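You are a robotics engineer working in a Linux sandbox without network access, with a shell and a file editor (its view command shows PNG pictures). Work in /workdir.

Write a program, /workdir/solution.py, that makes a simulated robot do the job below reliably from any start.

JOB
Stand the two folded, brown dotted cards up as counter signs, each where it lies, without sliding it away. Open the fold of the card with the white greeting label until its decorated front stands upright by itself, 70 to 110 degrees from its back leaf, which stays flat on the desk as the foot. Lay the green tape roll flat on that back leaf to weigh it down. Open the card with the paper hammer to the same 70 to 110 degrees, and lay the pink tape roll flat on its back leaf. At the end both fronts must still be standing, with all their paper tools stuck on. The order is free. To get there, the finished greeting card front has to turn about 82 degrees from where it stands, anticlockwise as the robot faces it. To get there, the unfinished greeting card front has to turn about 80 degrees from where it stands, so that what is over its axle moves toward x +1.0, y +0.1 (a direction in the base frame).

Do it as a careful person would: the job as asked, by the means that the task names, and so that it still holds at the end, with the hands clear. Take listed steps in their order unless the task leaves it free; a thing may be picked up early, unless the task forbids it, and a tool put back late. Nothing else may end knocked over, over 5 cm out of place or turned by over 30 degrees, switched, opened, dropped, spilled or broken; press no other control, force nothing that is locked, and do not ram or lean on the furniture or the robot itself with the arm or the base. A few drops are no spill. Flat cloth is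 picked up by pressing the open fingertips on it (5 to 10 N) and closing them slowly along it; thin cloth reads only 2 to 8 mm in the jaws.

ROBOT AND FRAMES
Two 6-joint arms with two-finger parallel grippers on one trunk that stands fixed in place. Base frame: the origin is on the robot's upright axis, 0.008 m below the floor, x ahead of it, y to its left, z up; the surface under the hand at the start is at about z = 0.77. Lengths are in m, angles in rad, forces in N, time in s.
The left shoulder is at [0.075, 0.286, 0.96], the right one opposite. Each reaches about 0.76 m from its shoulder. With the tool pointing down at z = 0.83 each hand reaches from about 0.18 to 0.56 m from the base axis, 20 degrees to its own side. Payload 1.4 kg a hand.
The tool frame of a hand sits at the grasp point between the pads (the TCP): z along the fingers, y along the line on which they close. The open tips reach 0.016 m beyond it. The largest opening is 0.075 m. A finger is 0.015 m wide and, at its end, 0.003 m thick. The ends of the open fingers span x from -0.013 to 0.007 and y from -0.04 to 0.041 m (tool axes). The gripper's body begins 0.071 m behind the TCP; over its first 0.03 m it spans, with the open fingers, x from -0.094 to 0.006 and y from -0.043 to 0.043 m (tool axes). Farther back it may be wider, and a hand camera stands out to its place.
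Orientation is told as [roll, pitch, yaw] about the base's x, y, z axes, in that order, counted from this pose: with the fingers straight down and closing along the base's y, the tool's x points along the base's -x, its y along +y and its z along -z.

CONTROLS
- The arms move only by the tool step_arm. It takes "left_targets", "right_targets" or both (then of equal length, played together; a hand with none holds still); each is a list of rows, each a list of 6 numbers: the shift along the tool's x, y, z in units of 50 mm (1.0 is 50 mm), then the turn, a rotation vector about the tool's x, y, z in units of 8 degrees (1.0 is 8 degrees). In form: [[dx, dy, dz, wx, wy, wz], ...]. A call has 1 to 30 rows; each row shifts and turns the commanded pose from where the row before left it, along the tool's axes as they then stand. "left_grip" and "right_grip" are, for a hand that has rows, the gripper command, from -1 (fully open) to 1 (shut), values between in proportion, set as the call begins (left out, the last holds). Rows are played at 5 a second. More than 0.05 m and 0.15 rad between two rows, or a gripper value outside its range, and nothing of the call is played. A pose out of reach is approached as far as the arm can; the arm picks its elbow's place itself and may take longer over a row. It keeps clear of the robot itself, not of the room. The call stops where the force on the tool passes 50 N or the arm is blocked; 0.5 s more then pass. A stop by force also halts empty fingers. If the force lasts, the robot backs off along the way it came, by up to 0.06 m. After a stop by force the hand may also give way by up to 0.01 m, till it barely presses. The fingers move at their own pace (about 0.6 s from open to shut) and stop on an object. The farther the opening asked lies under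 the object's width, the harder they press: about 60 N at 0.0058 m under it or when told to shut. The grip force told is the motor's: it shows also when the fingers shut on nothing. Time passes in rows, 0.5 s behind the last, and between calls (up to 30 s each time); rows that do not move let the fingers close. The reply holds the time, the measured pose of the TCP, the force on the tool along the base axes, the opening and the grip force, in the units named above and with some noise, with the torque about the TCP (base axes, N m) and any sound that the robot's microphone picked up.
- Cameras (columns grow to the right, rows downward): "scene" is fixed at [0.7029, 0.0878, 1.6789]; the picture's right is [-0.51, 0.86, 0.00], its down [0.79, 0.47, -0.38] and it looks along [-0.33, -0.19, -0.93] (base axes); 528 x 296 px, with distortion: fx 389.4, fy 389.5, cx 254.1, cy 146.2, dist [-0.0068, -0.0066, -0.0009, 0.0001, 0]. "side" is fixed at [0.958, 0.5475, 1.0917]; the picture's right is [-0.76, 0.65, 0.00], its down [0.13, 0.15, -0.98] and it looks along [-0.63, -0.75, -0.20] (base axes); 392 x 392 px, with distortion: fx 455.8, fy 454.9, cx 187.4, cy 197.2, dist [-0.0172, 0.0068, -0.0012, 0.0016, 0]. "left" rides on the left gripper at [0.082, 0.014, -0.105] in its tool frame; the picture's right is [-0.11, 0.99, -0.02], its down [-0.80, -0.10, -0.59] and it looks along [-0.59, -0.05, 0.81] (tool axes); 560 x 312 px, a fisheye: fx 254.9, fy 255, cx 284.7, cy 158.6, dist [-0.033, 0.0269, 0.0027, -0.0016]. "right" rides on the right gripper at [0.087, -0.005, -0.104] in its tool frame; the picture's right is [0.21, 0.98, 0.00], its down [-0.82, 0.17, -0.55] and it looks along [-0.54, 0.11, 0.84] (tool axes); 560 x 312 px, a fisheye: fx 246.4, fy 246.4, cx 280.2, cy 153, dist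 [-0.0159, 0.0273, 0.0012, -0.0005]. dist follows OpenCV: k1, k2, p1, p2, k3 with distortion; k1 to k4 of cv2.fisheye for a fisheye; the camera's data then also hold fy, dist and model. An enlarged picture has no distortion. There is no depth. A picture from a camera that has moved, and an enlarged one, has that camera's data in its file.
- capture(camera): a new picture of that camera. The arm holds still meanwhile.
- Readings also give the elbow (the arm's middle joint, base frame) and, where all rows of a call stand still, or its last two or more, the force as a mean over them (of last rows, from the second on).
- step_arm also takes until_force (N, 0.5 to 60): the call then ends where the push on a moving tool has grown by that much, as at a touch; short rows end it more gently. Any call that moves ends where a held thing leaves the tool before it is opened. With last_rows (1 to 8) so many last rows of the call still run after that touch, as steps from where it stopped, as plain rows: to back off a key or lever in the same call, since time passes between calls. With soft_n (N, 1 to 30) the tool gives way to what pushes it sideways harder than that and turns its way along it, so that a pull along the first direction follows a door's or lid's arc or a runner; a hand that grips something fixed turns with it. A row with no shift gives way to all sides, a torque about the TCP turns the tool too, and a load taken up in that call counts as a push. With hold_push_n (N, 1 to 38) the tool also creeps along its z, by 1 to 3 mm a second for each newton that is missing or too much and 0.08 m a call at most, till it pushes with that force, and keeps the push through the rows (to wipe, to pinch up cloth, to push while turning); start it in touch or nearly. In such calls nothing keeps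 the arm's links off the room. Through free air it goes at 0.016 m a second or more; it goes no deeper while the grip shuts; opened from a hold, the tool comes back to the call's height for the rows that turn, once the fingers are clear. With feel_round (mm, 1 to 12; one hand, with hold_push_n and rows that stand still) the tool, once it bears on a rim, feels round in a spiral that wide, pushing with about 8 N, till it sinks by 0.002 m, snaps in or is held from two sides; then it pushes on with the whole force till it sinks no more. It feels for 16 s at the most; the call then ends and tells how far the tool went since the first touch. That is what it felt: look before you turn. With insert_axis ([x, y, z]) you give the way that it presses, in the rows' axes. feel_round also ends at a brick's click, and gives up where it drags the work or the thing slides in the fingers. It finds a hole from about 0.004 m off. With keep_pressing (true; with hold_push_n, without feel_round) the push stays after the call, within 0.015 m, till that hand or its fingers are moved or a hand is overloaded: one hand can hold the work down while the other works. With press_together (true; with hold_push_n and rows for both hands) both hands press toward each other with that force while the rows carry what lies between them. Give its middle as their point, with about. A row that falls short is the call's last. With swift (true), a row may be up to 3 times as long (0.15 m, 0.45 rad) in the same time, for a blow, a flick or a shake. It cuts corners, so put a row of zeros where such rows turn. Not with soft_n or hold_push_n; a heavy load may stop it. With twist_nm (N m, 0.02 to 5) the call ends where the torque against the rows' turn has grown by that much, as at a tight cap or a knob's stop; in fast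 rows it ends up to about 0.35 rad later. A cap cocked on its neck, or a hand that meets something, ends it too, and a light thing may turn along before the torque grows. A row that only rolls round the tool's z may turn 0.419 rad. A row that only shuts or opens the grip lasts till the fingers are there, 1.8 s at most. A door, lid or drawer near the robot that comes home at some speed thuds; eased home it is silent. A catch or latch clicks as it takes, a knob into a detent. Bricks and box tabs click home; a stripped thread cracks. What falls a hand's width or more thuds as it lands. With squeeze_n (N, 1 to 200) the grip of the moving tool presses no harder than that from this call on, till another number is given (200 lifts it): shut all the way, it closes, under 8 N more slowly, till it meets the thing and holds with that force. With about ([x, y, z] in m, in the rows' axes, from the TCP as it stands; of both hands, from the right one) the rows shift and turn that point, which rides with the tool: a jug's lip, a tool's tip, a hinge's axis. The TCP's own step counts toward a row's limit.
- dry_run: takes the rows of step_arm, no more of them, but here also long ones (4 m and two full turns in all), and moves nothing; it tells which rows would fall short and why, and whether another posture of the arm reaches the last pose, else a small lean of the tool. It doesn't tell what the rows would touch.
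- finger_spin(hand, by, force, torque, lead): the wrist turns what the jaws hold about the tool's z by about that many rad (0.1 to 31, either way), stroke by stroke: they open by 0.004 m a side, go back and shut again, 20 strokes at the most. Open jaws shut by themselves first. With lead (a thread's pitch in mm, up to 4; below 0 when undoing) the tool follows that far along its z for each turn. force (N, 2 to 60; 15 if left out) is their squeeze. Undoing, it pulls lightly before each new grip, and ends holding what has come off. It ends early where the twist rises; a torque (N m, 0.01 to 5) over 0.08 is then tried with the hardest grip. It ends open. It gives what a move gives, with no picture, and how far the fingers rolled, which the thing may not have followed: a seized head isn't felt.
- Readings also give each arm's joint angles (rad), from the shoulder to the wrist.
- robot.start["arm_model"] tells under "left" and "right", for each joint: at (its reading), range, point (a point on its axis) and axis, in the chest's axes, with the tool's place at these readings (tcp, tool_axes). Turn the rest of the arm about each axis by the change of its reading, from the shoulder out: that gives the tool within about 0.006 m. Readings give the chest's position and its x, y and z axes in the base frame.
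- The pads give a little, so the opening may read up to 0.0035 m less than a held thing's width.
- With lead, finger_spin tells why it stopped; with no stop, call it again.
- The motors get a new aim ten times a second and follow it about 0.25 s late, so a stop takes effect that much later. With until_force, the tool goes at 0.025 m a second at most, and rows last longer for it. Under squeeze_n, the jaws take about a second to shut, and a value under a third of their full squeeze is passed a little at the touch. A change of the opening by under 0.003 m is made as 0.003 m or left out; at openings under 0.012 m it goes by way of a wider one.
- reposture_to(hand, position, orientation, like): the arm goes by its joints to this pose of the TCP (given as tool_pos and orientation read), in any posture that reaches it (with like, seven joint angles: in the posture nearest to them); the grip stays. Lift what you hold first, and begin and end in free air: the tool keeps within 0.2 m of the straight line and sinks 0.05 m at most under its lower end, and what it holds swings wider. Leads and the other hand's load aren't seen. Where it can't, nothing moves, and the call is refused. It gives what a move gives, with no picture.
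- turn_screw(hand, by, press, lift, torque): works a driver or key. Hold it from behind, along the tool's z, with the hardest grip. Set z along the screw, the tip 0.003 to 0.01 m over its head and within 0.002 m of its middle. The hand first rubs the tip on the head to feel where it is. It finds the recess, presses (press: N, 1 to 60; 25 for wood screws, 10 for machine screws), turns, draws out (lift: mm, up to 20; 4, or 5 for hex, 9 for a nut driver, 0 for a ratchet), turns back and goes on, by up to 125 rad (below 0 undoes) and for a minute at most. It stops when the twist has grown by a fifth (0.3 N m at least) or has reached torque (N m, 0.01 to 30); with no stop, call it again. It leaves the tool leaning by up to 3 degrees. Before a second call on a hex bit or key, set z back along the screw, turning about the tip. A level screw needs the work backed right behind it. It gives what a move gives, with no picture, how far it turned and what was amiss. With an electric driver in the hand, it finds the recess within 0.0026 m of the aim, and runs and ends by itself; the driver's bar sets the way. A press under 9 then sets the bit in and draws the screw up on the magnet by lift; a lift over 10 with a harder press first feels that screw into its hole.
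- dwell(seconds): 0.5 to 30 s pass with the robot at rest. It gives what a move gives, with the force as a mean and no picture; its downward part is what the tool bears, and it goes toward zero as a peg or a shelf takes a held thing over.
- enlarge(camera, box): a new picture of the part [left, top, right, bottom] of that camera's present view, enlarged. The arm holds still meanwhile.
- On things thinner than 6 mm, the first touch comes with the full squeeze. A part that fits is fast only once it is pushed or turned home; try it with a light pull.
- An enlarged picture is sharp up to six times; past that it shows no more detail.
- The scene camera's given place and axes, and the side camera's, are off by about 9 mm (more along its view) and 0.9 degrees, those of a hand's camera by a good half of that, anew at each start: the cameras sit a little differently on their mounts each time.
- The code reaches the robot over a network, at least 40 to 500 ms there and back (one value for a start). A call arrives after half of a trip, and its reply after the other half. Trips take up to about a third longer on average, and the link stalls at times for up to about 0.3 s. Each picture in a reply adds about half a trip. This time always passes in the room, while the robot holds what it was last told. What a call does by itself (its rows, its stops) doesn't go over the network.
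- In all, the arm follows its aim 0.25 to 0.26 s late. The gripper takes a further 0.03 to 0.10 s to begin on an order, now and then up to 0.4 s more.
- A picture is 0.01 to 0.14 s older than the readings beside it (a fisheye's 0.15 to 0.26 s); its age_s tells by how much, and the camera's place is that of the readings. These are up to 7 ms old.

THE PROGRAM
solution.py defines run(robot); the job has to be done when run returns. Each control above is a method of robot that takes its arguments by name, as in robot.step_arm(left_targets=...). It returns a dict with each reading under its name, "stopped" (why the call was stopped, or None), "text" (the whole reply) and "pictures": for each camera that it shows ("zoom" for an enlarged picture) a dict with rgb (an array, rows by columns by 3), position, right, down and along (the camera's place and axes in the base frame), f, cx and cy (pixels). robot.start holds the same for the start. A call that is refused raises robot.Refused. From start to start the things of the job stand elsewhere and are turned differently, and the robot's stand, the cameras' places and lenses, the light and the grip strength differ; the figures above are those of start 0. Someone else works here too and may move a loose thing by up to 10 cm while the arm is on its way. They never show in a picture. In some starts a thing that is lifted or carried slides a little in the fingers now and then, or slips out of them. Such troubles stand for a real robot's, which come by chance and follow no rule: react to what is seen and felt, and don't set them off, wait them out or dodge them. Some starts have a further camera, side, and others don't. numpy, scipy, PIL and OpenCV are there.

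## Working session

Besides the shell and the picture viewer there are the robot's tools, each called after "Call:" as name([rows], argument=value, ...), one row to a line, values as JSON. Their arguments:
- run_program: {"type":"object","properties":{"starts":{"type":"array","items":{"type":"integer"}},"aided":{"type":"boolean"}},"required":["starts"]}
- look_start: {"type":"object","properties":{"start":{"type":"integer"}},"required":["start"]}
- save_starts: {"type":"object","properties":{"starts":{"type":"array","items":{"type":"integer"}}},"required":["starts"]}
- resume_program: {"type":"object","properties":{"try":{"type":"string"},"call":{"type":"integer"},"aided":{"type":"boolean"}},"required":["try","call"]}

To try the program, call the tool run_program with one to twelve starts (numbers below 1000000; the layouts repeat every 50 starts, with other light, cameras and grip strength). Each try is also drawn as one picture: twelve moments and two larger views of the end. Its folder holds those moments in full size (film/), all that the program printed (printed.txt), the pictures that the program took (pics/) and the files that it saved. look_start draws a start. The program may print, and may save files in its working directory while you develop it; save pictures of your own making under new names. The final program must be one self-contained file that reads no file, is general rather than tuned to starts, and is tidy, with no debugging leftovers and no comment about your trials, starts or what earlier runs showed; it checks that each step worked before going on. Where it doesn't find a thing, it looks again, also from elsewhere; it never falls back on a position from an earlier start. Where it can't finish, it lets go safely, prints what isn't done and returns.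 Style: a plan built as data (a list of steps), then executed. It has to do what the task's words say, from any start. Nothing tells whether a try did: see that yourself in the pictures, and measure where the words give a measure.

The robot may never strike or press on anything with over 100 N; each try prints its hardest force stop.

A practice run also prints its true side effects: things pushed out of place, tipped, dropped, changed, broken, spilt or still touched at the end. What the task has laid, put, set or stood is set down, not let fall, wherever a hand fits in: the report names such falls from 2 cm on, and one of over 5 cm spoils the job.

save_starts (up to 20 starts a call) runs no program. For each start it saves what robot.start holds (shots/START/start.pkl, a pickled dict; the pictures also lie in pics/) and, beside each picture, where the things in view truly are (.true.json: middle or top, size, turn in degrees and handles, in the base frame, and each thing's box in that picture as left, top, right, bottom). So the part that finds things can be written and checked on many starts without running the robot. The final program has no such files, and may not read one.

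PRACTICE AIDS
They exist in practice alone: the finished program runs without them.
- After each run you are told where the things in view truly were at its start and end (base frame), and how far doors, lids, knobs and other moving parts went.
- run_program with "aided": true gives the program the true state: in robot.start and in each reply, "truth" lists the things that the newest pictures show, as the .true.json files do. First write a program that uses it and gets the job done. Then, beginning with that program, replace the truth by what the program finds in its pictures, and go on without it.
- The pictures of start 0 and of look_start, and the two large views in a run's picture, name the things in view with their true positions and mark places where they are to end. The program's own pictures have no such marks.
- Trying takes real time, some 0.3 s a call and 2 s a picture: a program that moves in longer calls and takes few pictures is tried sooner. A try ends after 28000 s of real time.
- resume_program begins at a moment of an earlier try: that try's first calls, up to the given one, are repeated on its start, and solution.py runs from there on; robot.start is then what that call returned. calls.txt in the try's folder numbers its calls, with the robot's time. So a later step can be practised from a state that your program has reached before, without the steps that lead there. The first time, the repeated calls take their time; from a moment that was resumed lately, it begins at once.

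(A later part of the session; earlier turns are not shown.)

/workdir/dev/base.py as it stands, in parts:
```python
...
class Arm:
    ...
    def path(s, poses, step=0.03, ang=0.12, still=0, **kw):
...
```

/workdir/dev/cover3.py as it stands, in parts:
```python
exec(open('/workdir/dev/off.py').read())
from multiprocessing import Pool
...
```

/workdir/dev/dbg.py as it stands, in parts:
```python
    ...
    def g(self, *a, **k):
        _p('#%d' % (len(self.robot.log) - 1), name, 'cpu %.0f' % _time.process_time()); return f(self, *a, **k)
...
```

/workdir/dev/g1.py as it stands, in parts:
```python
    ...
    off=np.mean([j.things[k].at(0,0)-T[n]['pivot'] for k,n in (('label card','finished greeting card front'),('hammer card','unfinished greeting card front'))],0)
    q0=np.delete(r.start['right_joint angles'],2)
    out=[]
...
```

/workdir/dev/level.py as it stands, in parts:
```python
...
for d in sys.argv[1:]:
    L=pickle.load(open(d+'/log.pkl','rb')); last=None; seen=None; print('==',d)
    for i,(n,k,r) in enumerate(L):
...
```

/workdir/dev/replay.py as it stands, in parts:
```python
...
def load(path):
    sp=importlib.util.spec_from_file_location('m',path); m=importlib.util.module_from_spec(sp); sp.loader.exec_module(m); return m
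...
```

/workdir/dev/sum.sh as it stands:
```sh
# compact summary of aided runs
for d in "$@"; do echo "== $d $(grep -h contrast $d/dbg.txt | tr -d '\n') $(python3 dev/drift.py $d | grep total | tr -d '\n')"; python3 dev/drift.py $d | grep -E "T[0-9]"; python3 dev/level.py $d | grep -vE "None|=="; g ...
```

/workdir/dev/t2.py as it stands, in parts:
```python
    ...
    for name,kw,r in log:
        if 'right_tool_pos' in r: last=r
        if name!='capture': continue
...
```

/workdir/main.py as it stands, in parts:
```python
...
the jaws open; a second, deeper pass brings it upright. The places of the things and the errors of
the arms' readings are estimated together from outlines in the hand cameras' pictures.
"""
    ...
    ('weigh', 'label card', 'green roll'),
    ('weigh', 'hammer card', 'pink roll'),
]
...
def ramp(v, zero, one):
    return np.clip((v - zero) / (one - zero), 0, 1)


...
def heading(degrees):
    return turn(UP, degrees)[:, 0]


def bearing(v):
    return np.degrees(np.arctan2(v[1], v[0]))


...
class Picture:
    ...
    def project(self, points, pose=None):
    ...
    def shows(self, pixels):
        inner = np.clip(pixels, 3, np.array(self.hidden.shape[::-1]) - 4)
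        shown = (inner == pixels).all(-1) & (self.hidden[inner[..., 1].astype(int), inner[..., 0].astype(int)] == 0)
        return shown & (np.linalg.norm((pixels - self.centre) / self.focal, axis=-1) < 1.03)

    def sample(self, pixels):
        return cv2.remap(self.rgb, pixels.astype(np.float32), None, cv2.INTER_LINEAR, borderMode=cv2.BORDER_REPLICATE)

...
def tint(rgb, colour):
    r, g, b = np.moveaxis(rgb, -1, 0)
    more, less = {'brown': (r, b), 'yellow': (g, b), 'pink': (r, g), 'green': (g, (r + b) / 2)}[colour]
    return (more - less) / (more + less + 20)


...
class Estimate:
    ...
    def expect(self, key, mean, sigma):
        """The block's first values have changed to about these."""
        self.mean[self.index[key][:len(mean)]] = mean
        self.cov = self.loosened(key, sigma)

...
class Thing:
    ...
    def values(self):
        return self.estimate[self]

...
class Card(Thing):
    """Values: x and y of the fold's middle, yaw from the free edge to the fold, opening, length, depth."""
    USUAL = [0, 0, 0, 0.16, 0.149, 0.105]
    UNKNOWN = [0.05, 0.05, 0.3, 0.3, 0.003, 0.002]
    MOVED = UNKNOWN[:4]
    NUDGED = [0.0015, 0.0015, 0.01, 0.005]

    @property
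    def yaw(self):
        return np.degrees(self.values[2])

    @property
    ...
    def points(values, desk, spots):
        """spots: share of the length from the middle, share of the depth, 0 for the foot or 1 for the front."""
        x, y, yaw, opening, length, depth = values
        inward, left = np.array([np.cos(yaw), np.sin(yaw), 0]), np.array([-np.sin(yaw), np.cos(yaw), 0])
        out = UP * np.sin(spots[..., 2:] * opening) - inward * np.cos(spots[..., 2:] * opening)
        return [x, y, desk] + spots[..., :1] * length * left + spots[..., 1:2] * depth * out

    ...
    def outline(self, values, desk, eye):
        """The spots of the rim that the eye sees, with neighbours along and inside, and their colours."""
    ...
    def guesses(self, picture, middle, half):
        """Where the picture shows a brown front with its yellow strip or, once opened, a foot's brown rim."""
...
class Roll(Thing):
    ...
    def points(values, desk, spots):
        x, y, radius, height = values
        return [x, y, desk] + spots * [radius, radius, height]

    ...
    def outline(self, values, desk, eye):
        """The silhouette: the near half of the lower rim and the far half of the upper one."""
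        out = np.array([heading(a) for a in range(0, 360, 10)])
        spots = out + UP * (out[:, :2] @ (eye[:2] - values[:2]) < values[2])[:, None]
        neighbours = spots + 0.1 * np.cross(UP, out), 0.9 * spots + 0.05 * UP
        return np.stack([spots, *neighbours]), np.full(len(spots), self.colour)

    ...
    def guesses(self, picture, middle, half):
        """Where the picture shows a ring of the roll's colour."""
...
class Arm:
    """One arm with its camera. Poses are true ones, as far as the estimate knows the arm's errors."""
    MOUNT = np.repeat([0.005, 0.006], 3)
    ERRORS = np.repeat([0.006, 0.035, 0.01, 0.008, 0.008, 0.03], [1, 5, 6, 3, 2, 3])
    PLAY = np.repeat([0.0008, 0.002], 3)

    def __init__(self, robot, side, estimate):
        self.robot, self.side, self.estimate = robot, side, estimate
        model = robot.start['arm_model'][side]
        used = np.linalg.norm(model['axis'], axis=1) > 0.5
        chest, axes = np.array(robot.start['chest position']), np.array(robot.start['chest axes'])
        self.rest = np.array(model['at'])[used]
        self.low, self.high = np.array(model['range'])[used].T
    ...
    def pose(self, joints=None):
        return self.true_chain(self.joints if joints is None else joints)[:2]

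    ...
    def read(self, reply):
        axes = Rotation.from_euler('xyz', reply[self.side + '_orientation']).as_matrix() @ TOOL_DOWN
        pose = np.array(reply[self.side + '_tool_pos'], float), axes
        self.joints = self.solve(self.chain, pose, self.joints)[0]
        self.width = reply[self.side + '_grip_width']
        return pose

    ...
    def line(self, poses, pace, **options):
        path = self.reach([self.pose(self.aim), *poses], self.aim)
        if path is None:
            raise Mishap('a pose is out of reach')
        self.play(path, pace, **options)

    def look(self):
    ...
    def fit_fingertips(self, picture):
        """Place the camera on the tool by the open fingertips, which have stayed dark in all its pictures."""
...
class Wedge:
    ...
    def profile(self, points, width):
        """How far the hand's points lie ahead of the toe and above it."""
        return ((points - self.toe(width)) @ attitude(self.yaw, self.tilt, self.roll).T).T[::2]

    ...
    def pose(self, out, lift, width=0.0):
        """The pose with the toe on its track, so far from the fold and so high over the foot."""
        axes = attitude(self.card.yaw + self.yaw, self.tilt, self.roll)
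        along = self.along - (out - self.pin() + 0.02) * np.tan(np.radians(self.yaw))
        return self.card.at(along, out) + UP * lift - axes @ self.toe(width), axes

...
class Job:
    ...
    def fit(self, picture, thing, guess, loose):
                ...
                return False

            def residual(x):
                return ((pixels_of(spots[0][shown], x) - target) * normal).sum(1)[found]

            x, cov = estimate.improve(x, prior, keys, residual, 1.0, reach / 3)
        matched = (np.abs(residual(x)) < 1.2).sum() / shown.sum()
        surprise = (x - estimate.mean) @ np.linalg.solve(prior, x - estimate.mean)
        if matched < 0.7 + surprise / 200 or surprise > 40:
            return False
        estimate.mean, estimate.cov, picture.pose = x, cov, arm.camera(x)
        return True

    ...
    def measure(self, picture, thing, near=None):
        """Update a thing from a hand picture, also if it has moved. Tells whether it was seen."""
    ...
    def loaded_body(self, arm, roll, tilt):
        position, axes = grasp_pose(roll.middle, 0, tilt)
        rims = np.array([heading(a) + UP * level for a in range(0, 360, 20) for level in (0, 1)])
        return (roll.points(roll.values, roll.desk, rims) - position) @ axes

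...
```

View /workdir/m.png

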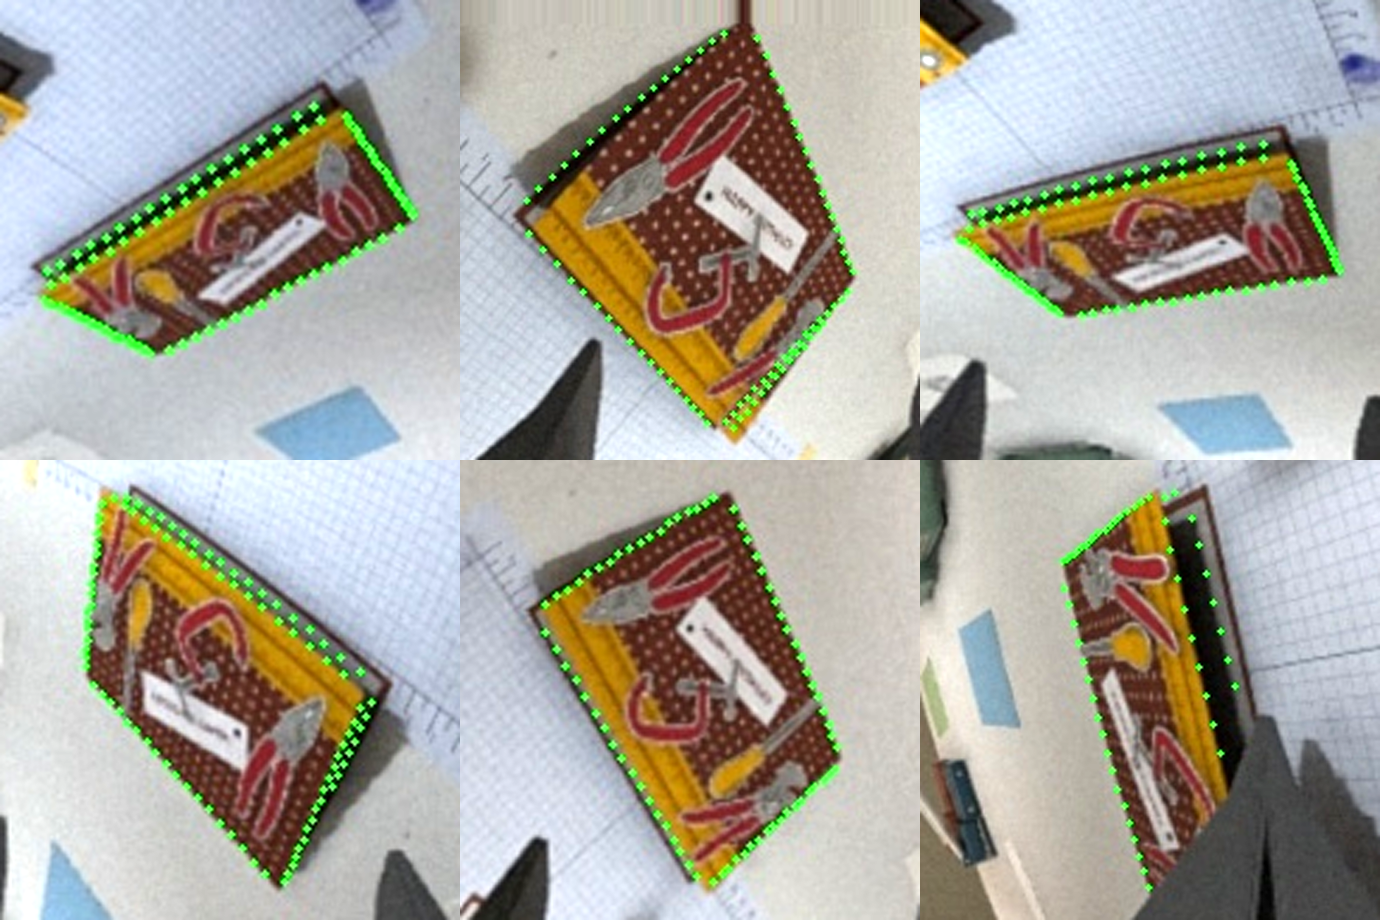

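```bash
cd /workdir
cat > dev/bench.py <<'E'
import sys,re,pickle,glob,os
os.environ['OMP_NUM_THREADS']='1'
import numpy as np,cv2
sys.path.insert(0,'/workdir/dev'); from replay import load
from multiprocessing import Pool
cv2.setNumThreads(1)
src=open(sys.argv[1]).read().replace("        if matched <","        LAST[:] = matched, surprise, loose is thing.MOVED\n        if matched <")+"\nLAST=[]\n"
open('/tmp/bm.py','w').write(src); m=load('/tmp/bm.py')
def pack(d):
    f='/tmp/pack_'+os.path.basename(d)
    if os.path.exists(f): return pickle.load(open(f,'rb'))
    L=pickle.load(open(d+'/log.pkl','rb')); ev=[]; ym=None
    for l in open(d+'/dbg.txt'):
        a=re.search(r'#(\d+) see \w+ card.*true \[\s*(\S+)\s+(\S+)\s+(\S+)\s*\] yaw (\S+) open (\S+)',l)
        if a:
            n=int(a[1])
            if 'right' not in L[n][2]['pictures']: continue
            r=next(x[2] for x in L[n::-1] if 'right_tool_pos' in x[2]); p=np.array([float(a[k]) for k in(2,3,4)])/1000
            nm=[t['name'] for t in L[n][2]['truth'] if 'pivot' in t and np.allclose(t['pivot'],p)][0]
            ev.append((n,nm[0]=='u',p,float(a[5]),float(a[6]),{'pictures':{'right':L[n][2]['pictures']['right']}},{k:v for k,v in r.items() if k.startswith('right_')}))
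        elif 'tips' in l and 'tips' not in [e[0] for e in ev]: ev.append(('tips',))
    pickle.dump((L[0][2],ev),open(f,'wb')); return L[0][2],ev
class R: pass
def one(d):
    start,ev=pack(d); r=R(); r.start=start; j=m.Job(r); arm=j.arm=j.arms[0]; last={}; rows=[]; txt=[]; ims={}
    for e in ev:
        if e[0]=='tips': arm.fit_fingertips(pic); txt.append('tips %s'%arm.calibrated); continue
        n,h,p,yaw,op,cap,rd=e; c=j.cards[h]; r.capture=lambda camera:cap
        arm.joints=np.delete(rd['right_joint angles'],2); arm.read(rd)
        arm.load=j.loaded_body(arm,j.things['pink roll'],42) if .03<arm.width<.05 else None
        if h in last and abs(op-last[h])>5: j.estimate.expect(c,np.r_[c.values[:3],np.radians(op-3)],[.005,.005,.05,.3])
        first=h not in last; last[h]=op; pic=arm.look(); ok=j.measure(pic,c,p-m.heading(yaw)*.05); mt,su,mv=m.LAST or (0,0,0)
        rows.append((ok,mt,su,mv and not first,c.opening-op,op<20,arm.calibrated))
        txt.append('#%d %s %s %.2f/%.0f%s open %.1f (%.1f) size %.1f %.1f desk %.1f'%(n,'lh'[h],ok,mt,su,'M'*mv,c.opening,op,*c.values[4:]*1000,1000*(j.desk-p[2])))
        if len(sys.argv)>2:
            im=np.clip(pic.rgb[:,:,::-1]*1.3,0,255).astype(np.uint8); px=pic.project(c.points(c.values,j.desk,c.outline(c.values,j.desk,pic.pose[0])[0][0])); px=px[pic.shows(px)]
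            if len(px)<3: continue
            mid=(px.min(0)+px.max(0))/2; k=440/(np.ptp(px,axis=0).max()+30); im=cv2.warpAffine(im,np.array([[k,0,220-k*mid[0]],[0,k,220-k*mid[1]]]),(440,440),flags=cv2.INTER_CUBIC)
            for a in (px-mid)*k+220: cv2.circle(im,tuple(int(v) for v in a.round()),1,(0,255,0) if ok else (255,0,255),-1)
            cv2.putText(im,txt[-1][:22],(4,14),0,.5,(255,0,0)); cv2.imwrite('/tmp/b_%s_%d.png'%(os.path.basename(d),n),im)
    return d,np.array(rows,float),txt,[c.values[4:]*1000 for c in j.cards],arm.calibrated
runs=sys.argv[2:] or [d for d in sorted(glob.glob('runs/*')) if d>'runs/006' and d[5:8] not in('010','011','013') and os.path.exists(d+'/log.pkl') and 'true [' in open(d+'/dbg.txt').read()]
A=[]
with Pool(2) as P:
    for d,a,txt,sz,cal in P.imap(one,runs):
        A.append(a); g=a[a[:,0]>0]; sh=g[(g[:,5]>0)&(g[:,6]>0)]; e=np.abs(np.array(sz)-[[150,105],[148,105]]).max(); oe=np.abs(sh[:,4]).max() if len(sh) else 9
        if len(sys.argv)>2: print('\n'.join(txt))
        if len(sys.argv)>2 or len(g)<len(a) or g[:,3].sum() or oe>.7 or e>1.3 or g[:,1].min()<.8 or not cal:
            print(d[5:],'fail',len(a)-len(g),'moved',int(g[:,3].sum()),'min %.2f'%g[:,1].min(),'shut err %.1f'%oe,'size err %.1f'%e,cal)
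a=np.vstack(A); g=a[a[:,0]>0]
print(len(runs),'runs',len(a),'looks; fail',len(a)-len(g),'moved',g[:,3].sum(),'matched %.4f'%g[:,1].mean(),'<.9:',(g[:,1]<.9).sum(),'surprise %.2f'%g[:,2].mean(),'rms open: early %.2f shut %.2f open %.2f'%tuple(np.sqrt((g[s,4]**2).mean()) for s in (g[:,6]==0,(g[:,6]>0)&(g[:,5]>0),g[:,5]==0)))
E
time python3 dev/bench.py main.py
```

```text
006_start3 fail 24 moved 2 min 0.73 shut err 2.9 size err 1.6 True
007_start1 fail 1 moved 0 min 0.81 shut err 0.4 size err 1.3 True
007_start10 fail 1 moved 0 min 0.85 shut err 0.5 size err 0.4 True
007_start4 fail 1 moved 2 min 0.91 shut err 0.4 size err 0.6 True
008_start11 fail 30 moved 4 min 0.77 shut err 10.5 size err 3.0 True
008_start18 fail 0 moved 2 min 0.81 shut err 0.5 size err 1.5 True
008_start19 fail 0 moved 1 min 0.77 shut err 0.9 size err 0.5 True
008_start3 fail 20 moved 2 min 0.73 shut err 2.2 size err 2.3 True
008_start4 fail 1 moved 1 min 0.93 shut err 0.3 size err 0.3 True
008_start8 fail 8 moved 1 min 0.74 shut err 8.0 size err 5.1 True
009_start11 fail 34 moved 1 min 0.72 shut err 1.5 size err 2.8 True
009_start3 fail 24 moved 1 min 0.75 shut err 3.1 size err 1.0 True
012_start19 fail 0 moved 0 min 0.74 shut err 0.4 size err 0.4 True
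012_start3 fail 20 moved 1 min 0.78 shut err 2.8 size err 1.0 True
012_start4 fail 1 moved 1 min 0.90 shut err 0.3 size err 0.7 True
014_start13 fail 23 moved 2 min 0.78 shut err 9.0 size err 3.1 True
015_start11 fail 9 moved 4 min 0.71 shut err 9.1 size err 5.1 True
015_start12 fail 8 moved 4 min 0.72 shut err 7.5 size err 6.5 True
015_start2 fail 3 moved 2 min 0.75 shut err 2.2 size err 2.0 True
015_start5 fail 0 moved 3 min 0.79 shut err 4.4 size err 2.3 True
015_start6 fail 15 moved 3 min 0.71 shut err 81.1 size err 2.6 True
015_start7 fail 23 moved 1 min 0.93 shut err 2.0 size err 1.7 True
015_start9 fail 3 moved 2 min 0.75 shut err 1.0 size err 1.2 True
016_start14 fail 8 moved 3 min 0.77 shut err 1.2 size err 2.2 True
016_start15 fail 25 moved 0 min 0.94 shut err 7.0 size err 1.5 True
016_start17 fail 1 moved 0 min 0.81 shut err 0.4 size err 0.5 True
016_start51 fail 1 moved 1 min 0.77 shut err 1.6 size err 1.0 True
016_start58 fail 2 moved 2 min 0.75 shut err 7.1 size err 2.5 True
016_start66 fail 2 moved 5 min 0.71 shut err 9.0 size err 2.5 True
32 runs 1123 looks; fail 288 moved 51.0 matched 0.9516 <.9: 149 surprise 4.42 rms open: early 2.93 shut 5.24 open 8.95
real	3m55.352s
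user	7m38.021s
sys	0m1.174s
```

```bash
cd /workdir && python3 - <<'E'
s=open('dev/bench.py').read()
s=s.replace("        first=h not in last;","        j.guesses=lambda pc,t,mid,half:[g for g in m.Job.guesses(j,pc,t,mid,half) if np.linalg.norm((g[0]-mid)[:2])<.1]\n        first=h not in last;")
open('dev/bench.py','w').write(s)
E
python3 dev/bench.py main.py runs/015_start12 | head -14; grep "see.*card" runs/015_start12/dbg.txt | head -9 | cut -c1-110
```

```text
#3 l True 0.98/0 open 8.1 (7.8) size 149.2 104.9 desk -0.8
#5 h False 0.98/0 open 9.2 (10.0) size 149.0 105.0 desk -0.8
#7 h True 0.90/24 open 2.8 (10.0) size 155.9 101.4 desk 9.8
#9 l True 0.89/26 open 7.9 (7.8) size 150.7 106.2 desk 3.2
#11 h True 0.81/11M open 12.6 (10.0) size 150.3 96.5 desk 4.8
#13 l True 0.98/3 open 7.9 (7.8) size 152.4 106.8 desk 7.7
#15 h True 0.81/12M open 10.4 (10.0) size 149.2 95.8 desk 11.4
#17 l True 0.84/26 open 7.7 (7.8) size 152.0 106.1 desk 10.8
tips True
#23 h True 0.83/16M open 2.5 (10.0) size 150.0 97.2 desk 5.2
#26 h False 0.71/14M open 2.5 (10.0) size 150.0 97.2 desk 5.2
#28 h False 0.47/1M open 2.5 (10.0) size 150.0 97.2 desk 5.2
#30 h False 0.47/1M open 2.5 (10.0) size 150.0 97.2 desk 5.2
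#38 h True 0.72/1 open 58.9 (60.2) size 149.8 97.1 desk 5.3
  #3 see label card True ['1.00/92/1'] xy [ 611.  -162.4] yaw 3.0 open 10.0 size [148.5 105.4] | true [513.  9
  #5 see hammer card True ['0.97/97/1'] xy [513.8  91.2] yaw 80.8 open 8.1 size [150.3 105.5] | true [ 609. -1
  #7 see hammer card True ['1.00/69/2'] xy [ 611.7 -159.8] yaw 5.0 open 10.0 size [147.1 104.7] | true [ 609. 
  #9 see label card True ['0.90/71/9'] xy [510.5  93.8] yaw 84.1 open 7.7 size [149.9 105.7] | true [513.  90.
  #11 see hammer card True ['1.00/92/3'] xy [ 611.9 -159.8] yaw 6.4 open 9.9 size [147.1 104.8] | true [ 609. 
  #13 see label card True ['0.95/92/2'] xy [509.4  93.5] yaw 84.5 open 8.0 size [150.2 106. ] | true [513.  90
  #15 see hammer card True ['1.00/71/2'] xy [ 610.5 -154. ] yaw 6.9 open 10.2 size [148.4 105.3] | true [ 609.
  #17 see label card True ['0.93/105/5'] xy [513.   90.2] yaw 83.9 open 8.1 size [150.  105.6] | true [513.  9
  #23 see hammer card True ['1.00/92/1'] xy [ 611.6 -154.7] yaw 6.5 open 10.0 size [147.9 105.1] | true [ 609.
```

```bash
cd /workdir && python3 - <<'E'
s=open('dev/bench.py').read()
a=s.index("        a=re.search"); b=s.index("        elif 'tips'")
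s=s[:a]+'''        a=re.search(r'#(\\d+) see \\w+ card.* xy \\[\\s*(\\S+)\\s+([-\\d.]+)',l)
        if a:
            n=int(a[1])
            if 'right' not in L[n][2]['pictures']: continue
            r=next(x[2] for x in L[n::-1] if 'right_tool_pos' in x[2]); p=np.array([float(a[k]) for k in(2,3)])/1000
            for t in L[n][2]['truth']:
                if 'card front' in t['name'] and np.linalg.norm(t['pivot'][:2]-p)<.08:
                    ev.append((n,t['name'][0]=='u',np.array(t['pivot']),m.bearing(np.cross(t['axis'],m.UP)),t['now'],{'pictures':{'right':L[n][2]['pictures']['right']}},{k:v for k,v in r.items() if k.startswith('right_')}))
'''+s[b:]
open('dev/bench.py','w').write(s)
E
rm /tmp/pack_*; time python3 dev/bench.py main.py
```

```text
006_start3 fail 3 moved 0 min 0.82 shut err 0.2 size err 0.6 True
007_start4 fail 0 moved 1 min 0.86 shut err 0.4 size err 1.0 True
008_start19 fail 0 moved 0 min 0.81 shut err 0.9 size err 0.4 True
008_start8 fail 0 moved 0 min 0.88 shut err 0.2 size err 1.5 True
009_start11 fail 0 moved 1 min 0.86 shut err 0.3 size err 1.9 True
016_start51 fail 0 moved 1 min 0.78 shut err 0.4 size err 0.4 True
016_start58 fail 0 moved 0 min 0.77 shut err 0.2 size err 0.8 True
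016_start66 fail 2 moved 4 min 0.71 shut err 8.9 size err 2.6 True
32 runs 1123 looks; fail 5 moved 7.0 matched 0.9737 <.9: 91 surprise 2.35 rms open: early 1.20 shut 0.59 open 0.45
real	1m19.217s
user	2m29.315s
sys	0m0.830s
```

```bash
cd /workdir && cat > dev/ed.py <<'E'
class Ed:
    def __init__(s,f='main.py'): s.s=open(f).read()
    def __call__(s,a,b):
        assert s.s.count(a)==1,(s.s.count(a),a); s.s=s.s.replace(a,b)
    def save(s,f='main.py'): open(f,'w').write(s.s)
E
python3 - <<'E'
from dev.ed import Ed
r=Ed()
r("steps = np.arange(-reach - 2.5, reach + 2.6, 0.5)","steps = np.arange(-reach - 2.5, reach + 10, 0.5)")
r("        i = np.arange(4, len(steps) - 4)\n","        i = np.arange(4, 4 * reach + 7)\n")
r('''        fades = ramp(np.maximum(strength[:, i - 2], strength[:, i - 4]) - strength[:, i + 4], 0.02, 0.15)
''','''        # The shadow in a fold is brown too: a foot ends only where no brown follows farther out.
        beyond = np.where(colours[:, None] == 'rim', np.maximum.accumulate(strength[:, ::-1], 1)[:, ::-1], strength)
        fades = ramp(np.maximum(strength[:, i - 2], strength[:, i - 4]) - beyond[:, i + 4], 0.02, 0.15)
''')
r("{'brown': (r, b), ","{'brown': (r, b), 'rim': (r, b), ")
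r("colours = np.where(front & outside & (spots[:, 1] > 0.86), 'yellow', 'brown')","colours = np.select([~front, outside & (spots[:, 1] > 0.86)], ['rim', 'yellow'], 'brown')")
r.save('/tmp/v1.py')
E
python3 dev/bench.py /tmp/v1.py; python3 dev/bench.py /tmp/v1.py runs/016_start66 | head -24
```

```text
006_start3 fail 3 moved 0 min 0.82 shut err 0.2 size err 0.6 True
007_start4 fail 0 moved 1 min 0.86 shut err 0.4 size err 1.0 True
008_start19 fail 0 moved 0 min 0.80 shut err 0.9 size err 0.4 True
008_start8 fail 0 moved 0 min 0.86 shut err 0.3 size err 1.6 True
016_start51 fail 0 moved 0 min 0.77 shut err 1.7 size err 0.4 True
016_start58 fail 0 moved 0 min 0.77 shut err 0.2 size err 0.8 True
016_start66 fail 1 moved 7 min 0.70 shut err 9.3 size err 2.9 True
32 runs 1123 looks; fail 4 moved 8.0 matched 0.9707 <.9: 104 surprise 2.22 rms open: early 1.19 shut 0.57 open 0.45
#3 l True 0.94/10 open 3.7 (7.8) size 151.4 103.5 desk 31.1
#5 h True 1.00/12 open 9.9 (10.0) size 146.7 104.8 desk 10.6
#7 l True 0.79/11M open -4.8 (7.8) size 155.9 102.9 desk 17.1
#9 h True 0.99/11 open 9.6 (10.0) size 145.2 104.9 desk 10.1
#11 l True 0.94/5M open 3.8 (7.8) size 156.0 102.5 desk 10.3
#13 h True 0.90/18 open 9.5 (10.0) size 147.0 107.0 desk 8.9
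#15 l True 0.71/3 open 4.1 (7.8) size 154.7 101.7 desk 9.8
#17 h True 0.96/9 open 9.6 (10.0) size 147.0 107.1 desk 8.3
tips True
#23 h True 1.00/9 open 9.6 (10.0) size 146.3 106.0 desk 6.4
#27 h True 0.99/7 open 9.7 (10.0) size 146.8 106.2 desk 4.5
#29 h True 0.96/1 open 9.8 (10.0) size 146.9 106.2 desk 4.4
#31 h True 0.96/1 open 9.8 (10.0) size 146.9 106.3 desk 4.5
#39 h True 1.00/1 open 57.3 (58.2) size 146.8 106.2 desk 4.3
#42 h True 1.00/5 open 57.3 (58.2) size 147.5 106.5 desk 3.3
#50 h True 1.00/2 open 91.9 (93.7) size 147.4 106.3 desk 3.1
#52 l True 0.81/5M open -1.5 (7.8) size 155.3 102.2 desk 3.7
#56 l True 1.00/4M open 7.8 (7.8) size 154.9 101.8 desk 3.7
#58 l True 1.00/1 open 7.8 (7.8) size 155.0 101.8 desk 3.8
#60 l True 1.00/0 open 7.8 (7.8) size 155.1 101.9 desk 3.9
#68 l True 0.75/1M open 11.3 (13.8) size 154.9 101.9 desk 3.7
#72 l True 0.91/4M open 13.5 (13.8) size 155.1 102.2 desk 3.9
#75 l True 0.86/12 open 13.7 (13.8) size 154.7 102.7 desk 6.2
#78 l True 0.92/6 open 13.7 (13.8) size 154.7 102.8 desk 6.9
```

```bash
cd /workdir && python3 - <<'E'
import pickle,numpy as np,cv2,sys
sys.path.insert(0,'dev'); from replay import load
m=load('/tmp/v1.py'); np.set_printoptions(linewidth=220,precision=2,suppress=True)
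start,ev=pickle.load(open('/tmp/pack_016_start66','rb'))
class R: pass
r=R(); r.start=start; j=m.Job(r); arm=j.arm=j.arms[0]
n,h,p,yaw,op,cap,rd=ev[0]; r.capture=lambda camera:cap; arm.joints=np.delete(rd['right_joint angles'],2); arm.read(rd); pic=arm.look()
f0=pic.find_edges; calls=[]
def fe(px,col,reach):
    o=f0(px,col,reach); calls.append((px[0],col,reach,o)); return o
pic.find_edges=fe
c=j.cards[0]; print([(a,np.degrees(b[2:4])) for a,b in j.guesses(pic,c,p,.2)])
j.guesses=lambda pc,t,mid,half:[g for g in m.Job.guesses(j,pc,t,mid,half) if np.linalg.norm((g[0]-mid)[:2])<.1]
j.measure(pic,c,p-m.heading(yaw)*.05); print(len(calls)); out=[]
for px,col,reach,(t,nr,f) in [calls[i] for i in (0,5,-6)]:
    mid=calls[-1][0].mean(0); k=2.3
    im=cv2.warpAffine(np.clip(pic.rgb[:,:,::-1]*1.4,0,255).astype(np.uint8),np.array([[k,0,240-k*mid[0]],[0,k,200-k*mid[1]]]),(480,400),flags=cv2.INTER_CUBIC)
    T=lambda a:tuple(int(v) for v in ((a-mid)*k+[240,200]).round())
    for a,b,g in zip(px,t,f):
        cv2.circle(im,T(a),1,(255,0,0),-1)
        if g: cv2.line(im,T(a),T(b),(0,255,0))
    out.append(im)
cv2.imwrite('m.png',np.hstack(out))
px,col,reach,(t,nr,f)=calls[-1]
for k in (4,12):
    pr=pic.sample((px[k]+nr[k]*np.arange(-5,12)[:,None])[None])[0]; print(pr.T.astype(int)); print(m.tint(pr,'brown'))
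E
```

```text
[(array([0.57, 0.06, 0.78]), array([72.  ,  9.17]))]
6
[[127  89  44  22  23  43  70  87  82  61  91 121 127 126 131 134 134]
 [ 97  66  31  17  23  46  75  92  81  57  90 127 138 138 141 146 147]
 [ 27  18   8   8  22  48  78  97  87  64 102 144 156 156 161 165 166]]
[ 0.57  0.56  0.49  0.26  0.03 -0.04 -0.05 -0.05 -0.03 -0.02 -0.05 -0.08 -0.09 -0.1  -0.1  -0.1  -0.1 ]
[[103  55  21  16  24  49  75  84  75  62  81 114 119 120 123 126 130]
 [ 76  38  13  14  25  52  76  85  74  59  81 119 126 129 134 137 141]
 [ 18   6   2  12  26  55  81  88  76  62  88 130 142 147 152 155 159]]
[ 0.6   0.61  0.44  0.07 -0.02 -0.05 -0.04 -0.02 -0.   -0.   -0.04 -0.06 -0.08 -0.1  -0.1  -0.1  -0.09]
```

View /workdir/m.png

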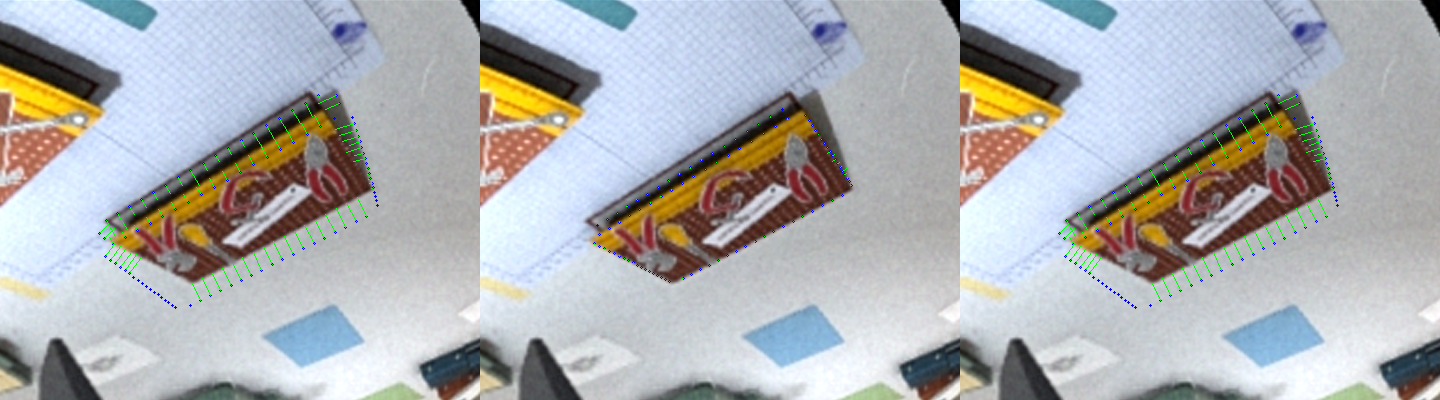

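```bash
cd /workdir && python3 - <<'E'
from dev.ed import Ed
r=Ed('/tmp/v1.py')
r('''        # The shadow in a fold is brown too: a foot ends only where no brown follows farther out.
        beyond = np.where(colours[:, None] == 'rim', np.maximum.accumulate(strength[:, ::-1], 1)[:, ::-1], strength)
''','''        # A foot's thin rim may show only as a dark line, and unlike the fold's shadow it has no other beyond it.
        rim, blue = colours[:, None] == 'rim', profile[..., 2]
        filled = cv2.morphologyEx(blue, cv2.MORPH_CLOSE, np.ones((1, 9)))
        strength += rim * (filled - blue) / (filled + blue + 20)
        beyond = np.where(rim, np.maximum.accumulate(strength[:, ::-1], 1)[:, ::-1], strength)
''')
r.save('/tmp/v2.py')
E
python3 dev/bench.py /tmp/v2.py; python3 dev/bench.py /tmp/v2.py runs/016_start66 | head -24
```

```text
006_start3 fail 3 moved 0 min 0.89 shut err 0.3 size err 0.6 True
007_start4 fail 0 moved 1 min 0.81 shut err 0.4 size err 1.1 True
008_start19 fail 0 moved 0 min 0.83 shut err 0.9 size err 0.4 True
008_start8 fail 0 moved 0 min 0.86 shut err 0.3 size err 1.6 True
012_start3 fail 0 moved 0 min 0.86 shut err 0.4 size err 1.3 True
016_start66 fail 0 moved 0 min 0.82 shut err 0.2 size err 1.7 True
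32 runs 1123 looks; fail 3 moved 1.0 matched 0.9758 <.9: 81 surprise 2.09 rms open: early 0.56 shut 0.21 open 0.33
#3 l True 0.94/3 open 8.1 (7.8) size 149.0 104.8 desk 12.6
#5 h True 1.00/2 open 10.1 (10.0) size 146.7 104.6 desk 6.1
#7 l True 0.88/10 open 7.8 (7.8) size 150.8 106.5 desk 9.3
#9 h True 1.00/4 open 10.0 (10.0) size 146.9 105.2 desk 5.1
#11 l True 0.95/3 open 8.0 (7.8) size 150.9 106.6 desk 4.9
#13 h True 0.94/12 open 9.9 (10.0) size 147.3 105.8 desk 6.3
#15 l True 0.94/5 open 7.9 (7.8) size 150.4 106.2 desk 4.4
#17 h True 0.99/2 open 10.1 (10.0) size 147.6 105.8 desk 4.3
tips True
#23 h True 1.00/4 open 10.0 (10.0) size 147.7 105.7 desk 2.2
#27 h True 0.99/3 open 10.1 (10.0) size 148.0 105.8 desk 1.7
#29 h True 0.96/0 open 10.1 (10.0) size 148.0 105.8 desk 1.7
#31 h True 0.96/0 open 10.2 (10.0) size 148.0 105.8 desk 1.8
#39 h True 1.00/3 open 58.1 (58.2) size 147.6 105.5 desk 1.4
#42 h True 1.00/0 open 58.1 (58.2) size 147.7 105.7 desk 1.6
#50 h True 1.00/2 open 93.4 (93.7) size 147.8 105.6 desk 1.1
#52 l True 0.82/21 open 7.7 (7.8) size 150.6 106.2 desk 3.5
#56 l True 1.00/8 open 7.9 (7.8) size 151.5 106.8 desk 3.3
#58 l True 1.00/1 open 7.9 (7.8) size 151.6 106.9 desk 3.4
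#60 l True 1.00/0 open 7.9 (7.8) size 151.7 106.9 desk 3.5
#68 l True 1.00/16 open 13.9 (13.8) size 151.7 107.0 desk 3.9
#72 l True 0.89/1 open 13.9 (13.8) size 151.8 107.1 desk 3.9
#75 l True 0.95/3 open 14.0 (13.8) size 151.8 106.9 desk 4.0
#78 l True 0.93/2 open 13.9 (13.8) size 151.8 106.9 desk 4.4
```

```bash
cd /workdir && cp /tmp/v2.py main.py; python3 dev/bench.py main.py runs/007_start4 runs/006_start3 runs/008_start8 | grep -E "False|[0-9]M| 0\.8|start"; python3 - <<'E'
import cv2,numpy as np
im=[cv2.imread('/tmp/b_016_start66_%d.png'%n) for n in (3,7,13,52,72,11)]
cv2.imwrite('m.png',np.vstack([np.hstack(im[:3]),np.hstack(im[3:])]))
E
```

```text
#11 l True 0.81/5 open 8.1 (7.8) size 150.0 105.1 desk -2.6
#133 l True 1.00/0M open 84.0 (83.9) size 149.4 104.8 desk 3.5
007_start4 fail 0 moved 1 min 0.81 shut err 0.4 size err 1.1 True
#77 l True 0.89/0 open 8.1 (7.8) size 149.8 105.4 desk 2.4
#115 l False 1.00/0 open 87.5 (87.7) size 149.6 105.3 desk 1.3
#117 l False 1.00/0 open 87.5 (87.7) size 149.6 105.3 desk 1.3
#119 l False 1.00/0 open 87.5 (87.7) size 149.6 105.3 desk 1.3
006_start3 fail 3 moved 0 min 0.89 shut err 0.3 size err 0.6 True
#32 h True 0.96/6 open 10.1 (10.0) size 148.4 105.6 desk 0.8
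#55 h True 1.00/1 open 91.9 (91.7) size 148.2 105.5 desk 0.8
#61 l True 0.86/2 open 7.9 (7.8) size 151.4 106.2 desk 0.8
#63 l True 0.86/0 open 7.9 (7.8) size 151.3 106.1 desk 0.7
#65 l True 0.86/0 open 7.9 (7.8) size 151.3 106.1 desk 0.6
008_start8 fail 0 moved 0 min 0.86 shut err 0.3 size err 1.6 True
```

View /workdir/m.png

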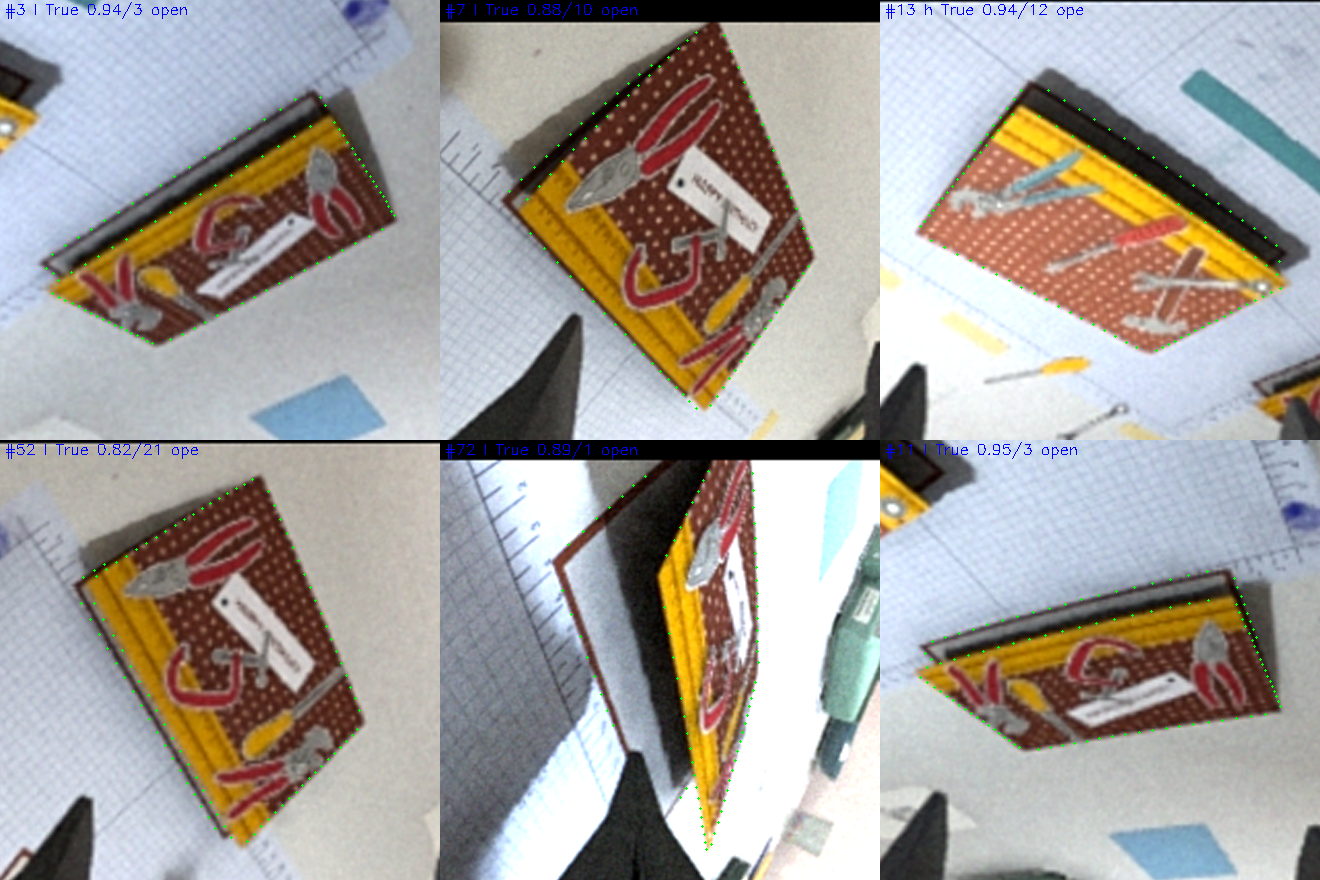

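```bash
cd /workdir && python3 - <<'E'
from dev.ed import Ed
r=Ed('dev/bench.py')
r("op<20,arm.calibrated))","op<20,arm.calibrated,c.depth*1000-105))")
r("a=np.vstack(A); g=a[a[:,0]>0]\n","a=np.vstack(A); g=a[a[:,0]>0]; e=g[(g[:,6]>0)&(g[:,5]>0),7]; print('depth err %.2f +- %.2f max %.1f'%(e.mean(),e.std(),abs(e).max()),'max surprise',np.sort(g[:,2])[-6:].round(),'calib',np.sort([x[x[:,6]==0,2].sum() for x in A])[-6:].round(),np.sort([x[x[:,6]==0,1].mean() for x in A])[:5].round(2))\n")
r.save('dev/bench.py')
r=Ed()
r("PLAY = np.repeat([0.0008, 0.002], 3)","PLAY = np.repeat([0.0013, 0.004], 3)")
r("UNKNOWN = [0.05, 0.05, 0.3, 0.3, 0.003, 0.002]","UNKNOWN = [0.05, 0.05, 0.3, 0.3, 0.002, 0.001]")
r.save('/tmp/v3.py')
E
python3 dev/bench.py main.py | tail -2; python3 dev/bench.py /tmp/v3.py
```

```text
depth err -0.00 +- 0.58 max 2.1 max surprise [18. 19. 21. 21. 24. 31.] calib [32. 32. 32. 34. 41. 43.] [0.93 0.95 0.95 0.95 0.96]
32 runs 1123 looks; fail 3 moved 1.0 matched 0.9758 <.9: 81 surprise 2.09 rms open: early 0.56 shut 0.21 open 0.33
006_start3 fail 3 moved 0 min 0.85 shut err 0.3 size err 0.6 True
007_start10 fail 0 moved 0 min 0.77 shut err 0.3 size err 0.7 True
008_start19 fail 0 moved 0 min 0.83 shut err 0.8 size err 0.4 True
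015_start9 fail 0 moved 0 min 0.80 shut err 0.4 size err 0.6 True
depth err 0.08 +- 0.34 max 1.3 max surprise [15. 15. 17. 19. 20. 22.] calib [27. 28. 28. 30. 32. 38.] [0.94 0.95 0.95 0.95 0.95]
32 runs 1123 looks; fail 3 moved 0.0 matched 0.9758 <.9: 83 surprise 1.62 rms open: early 0.53 shut 0.21 open 0.39
```

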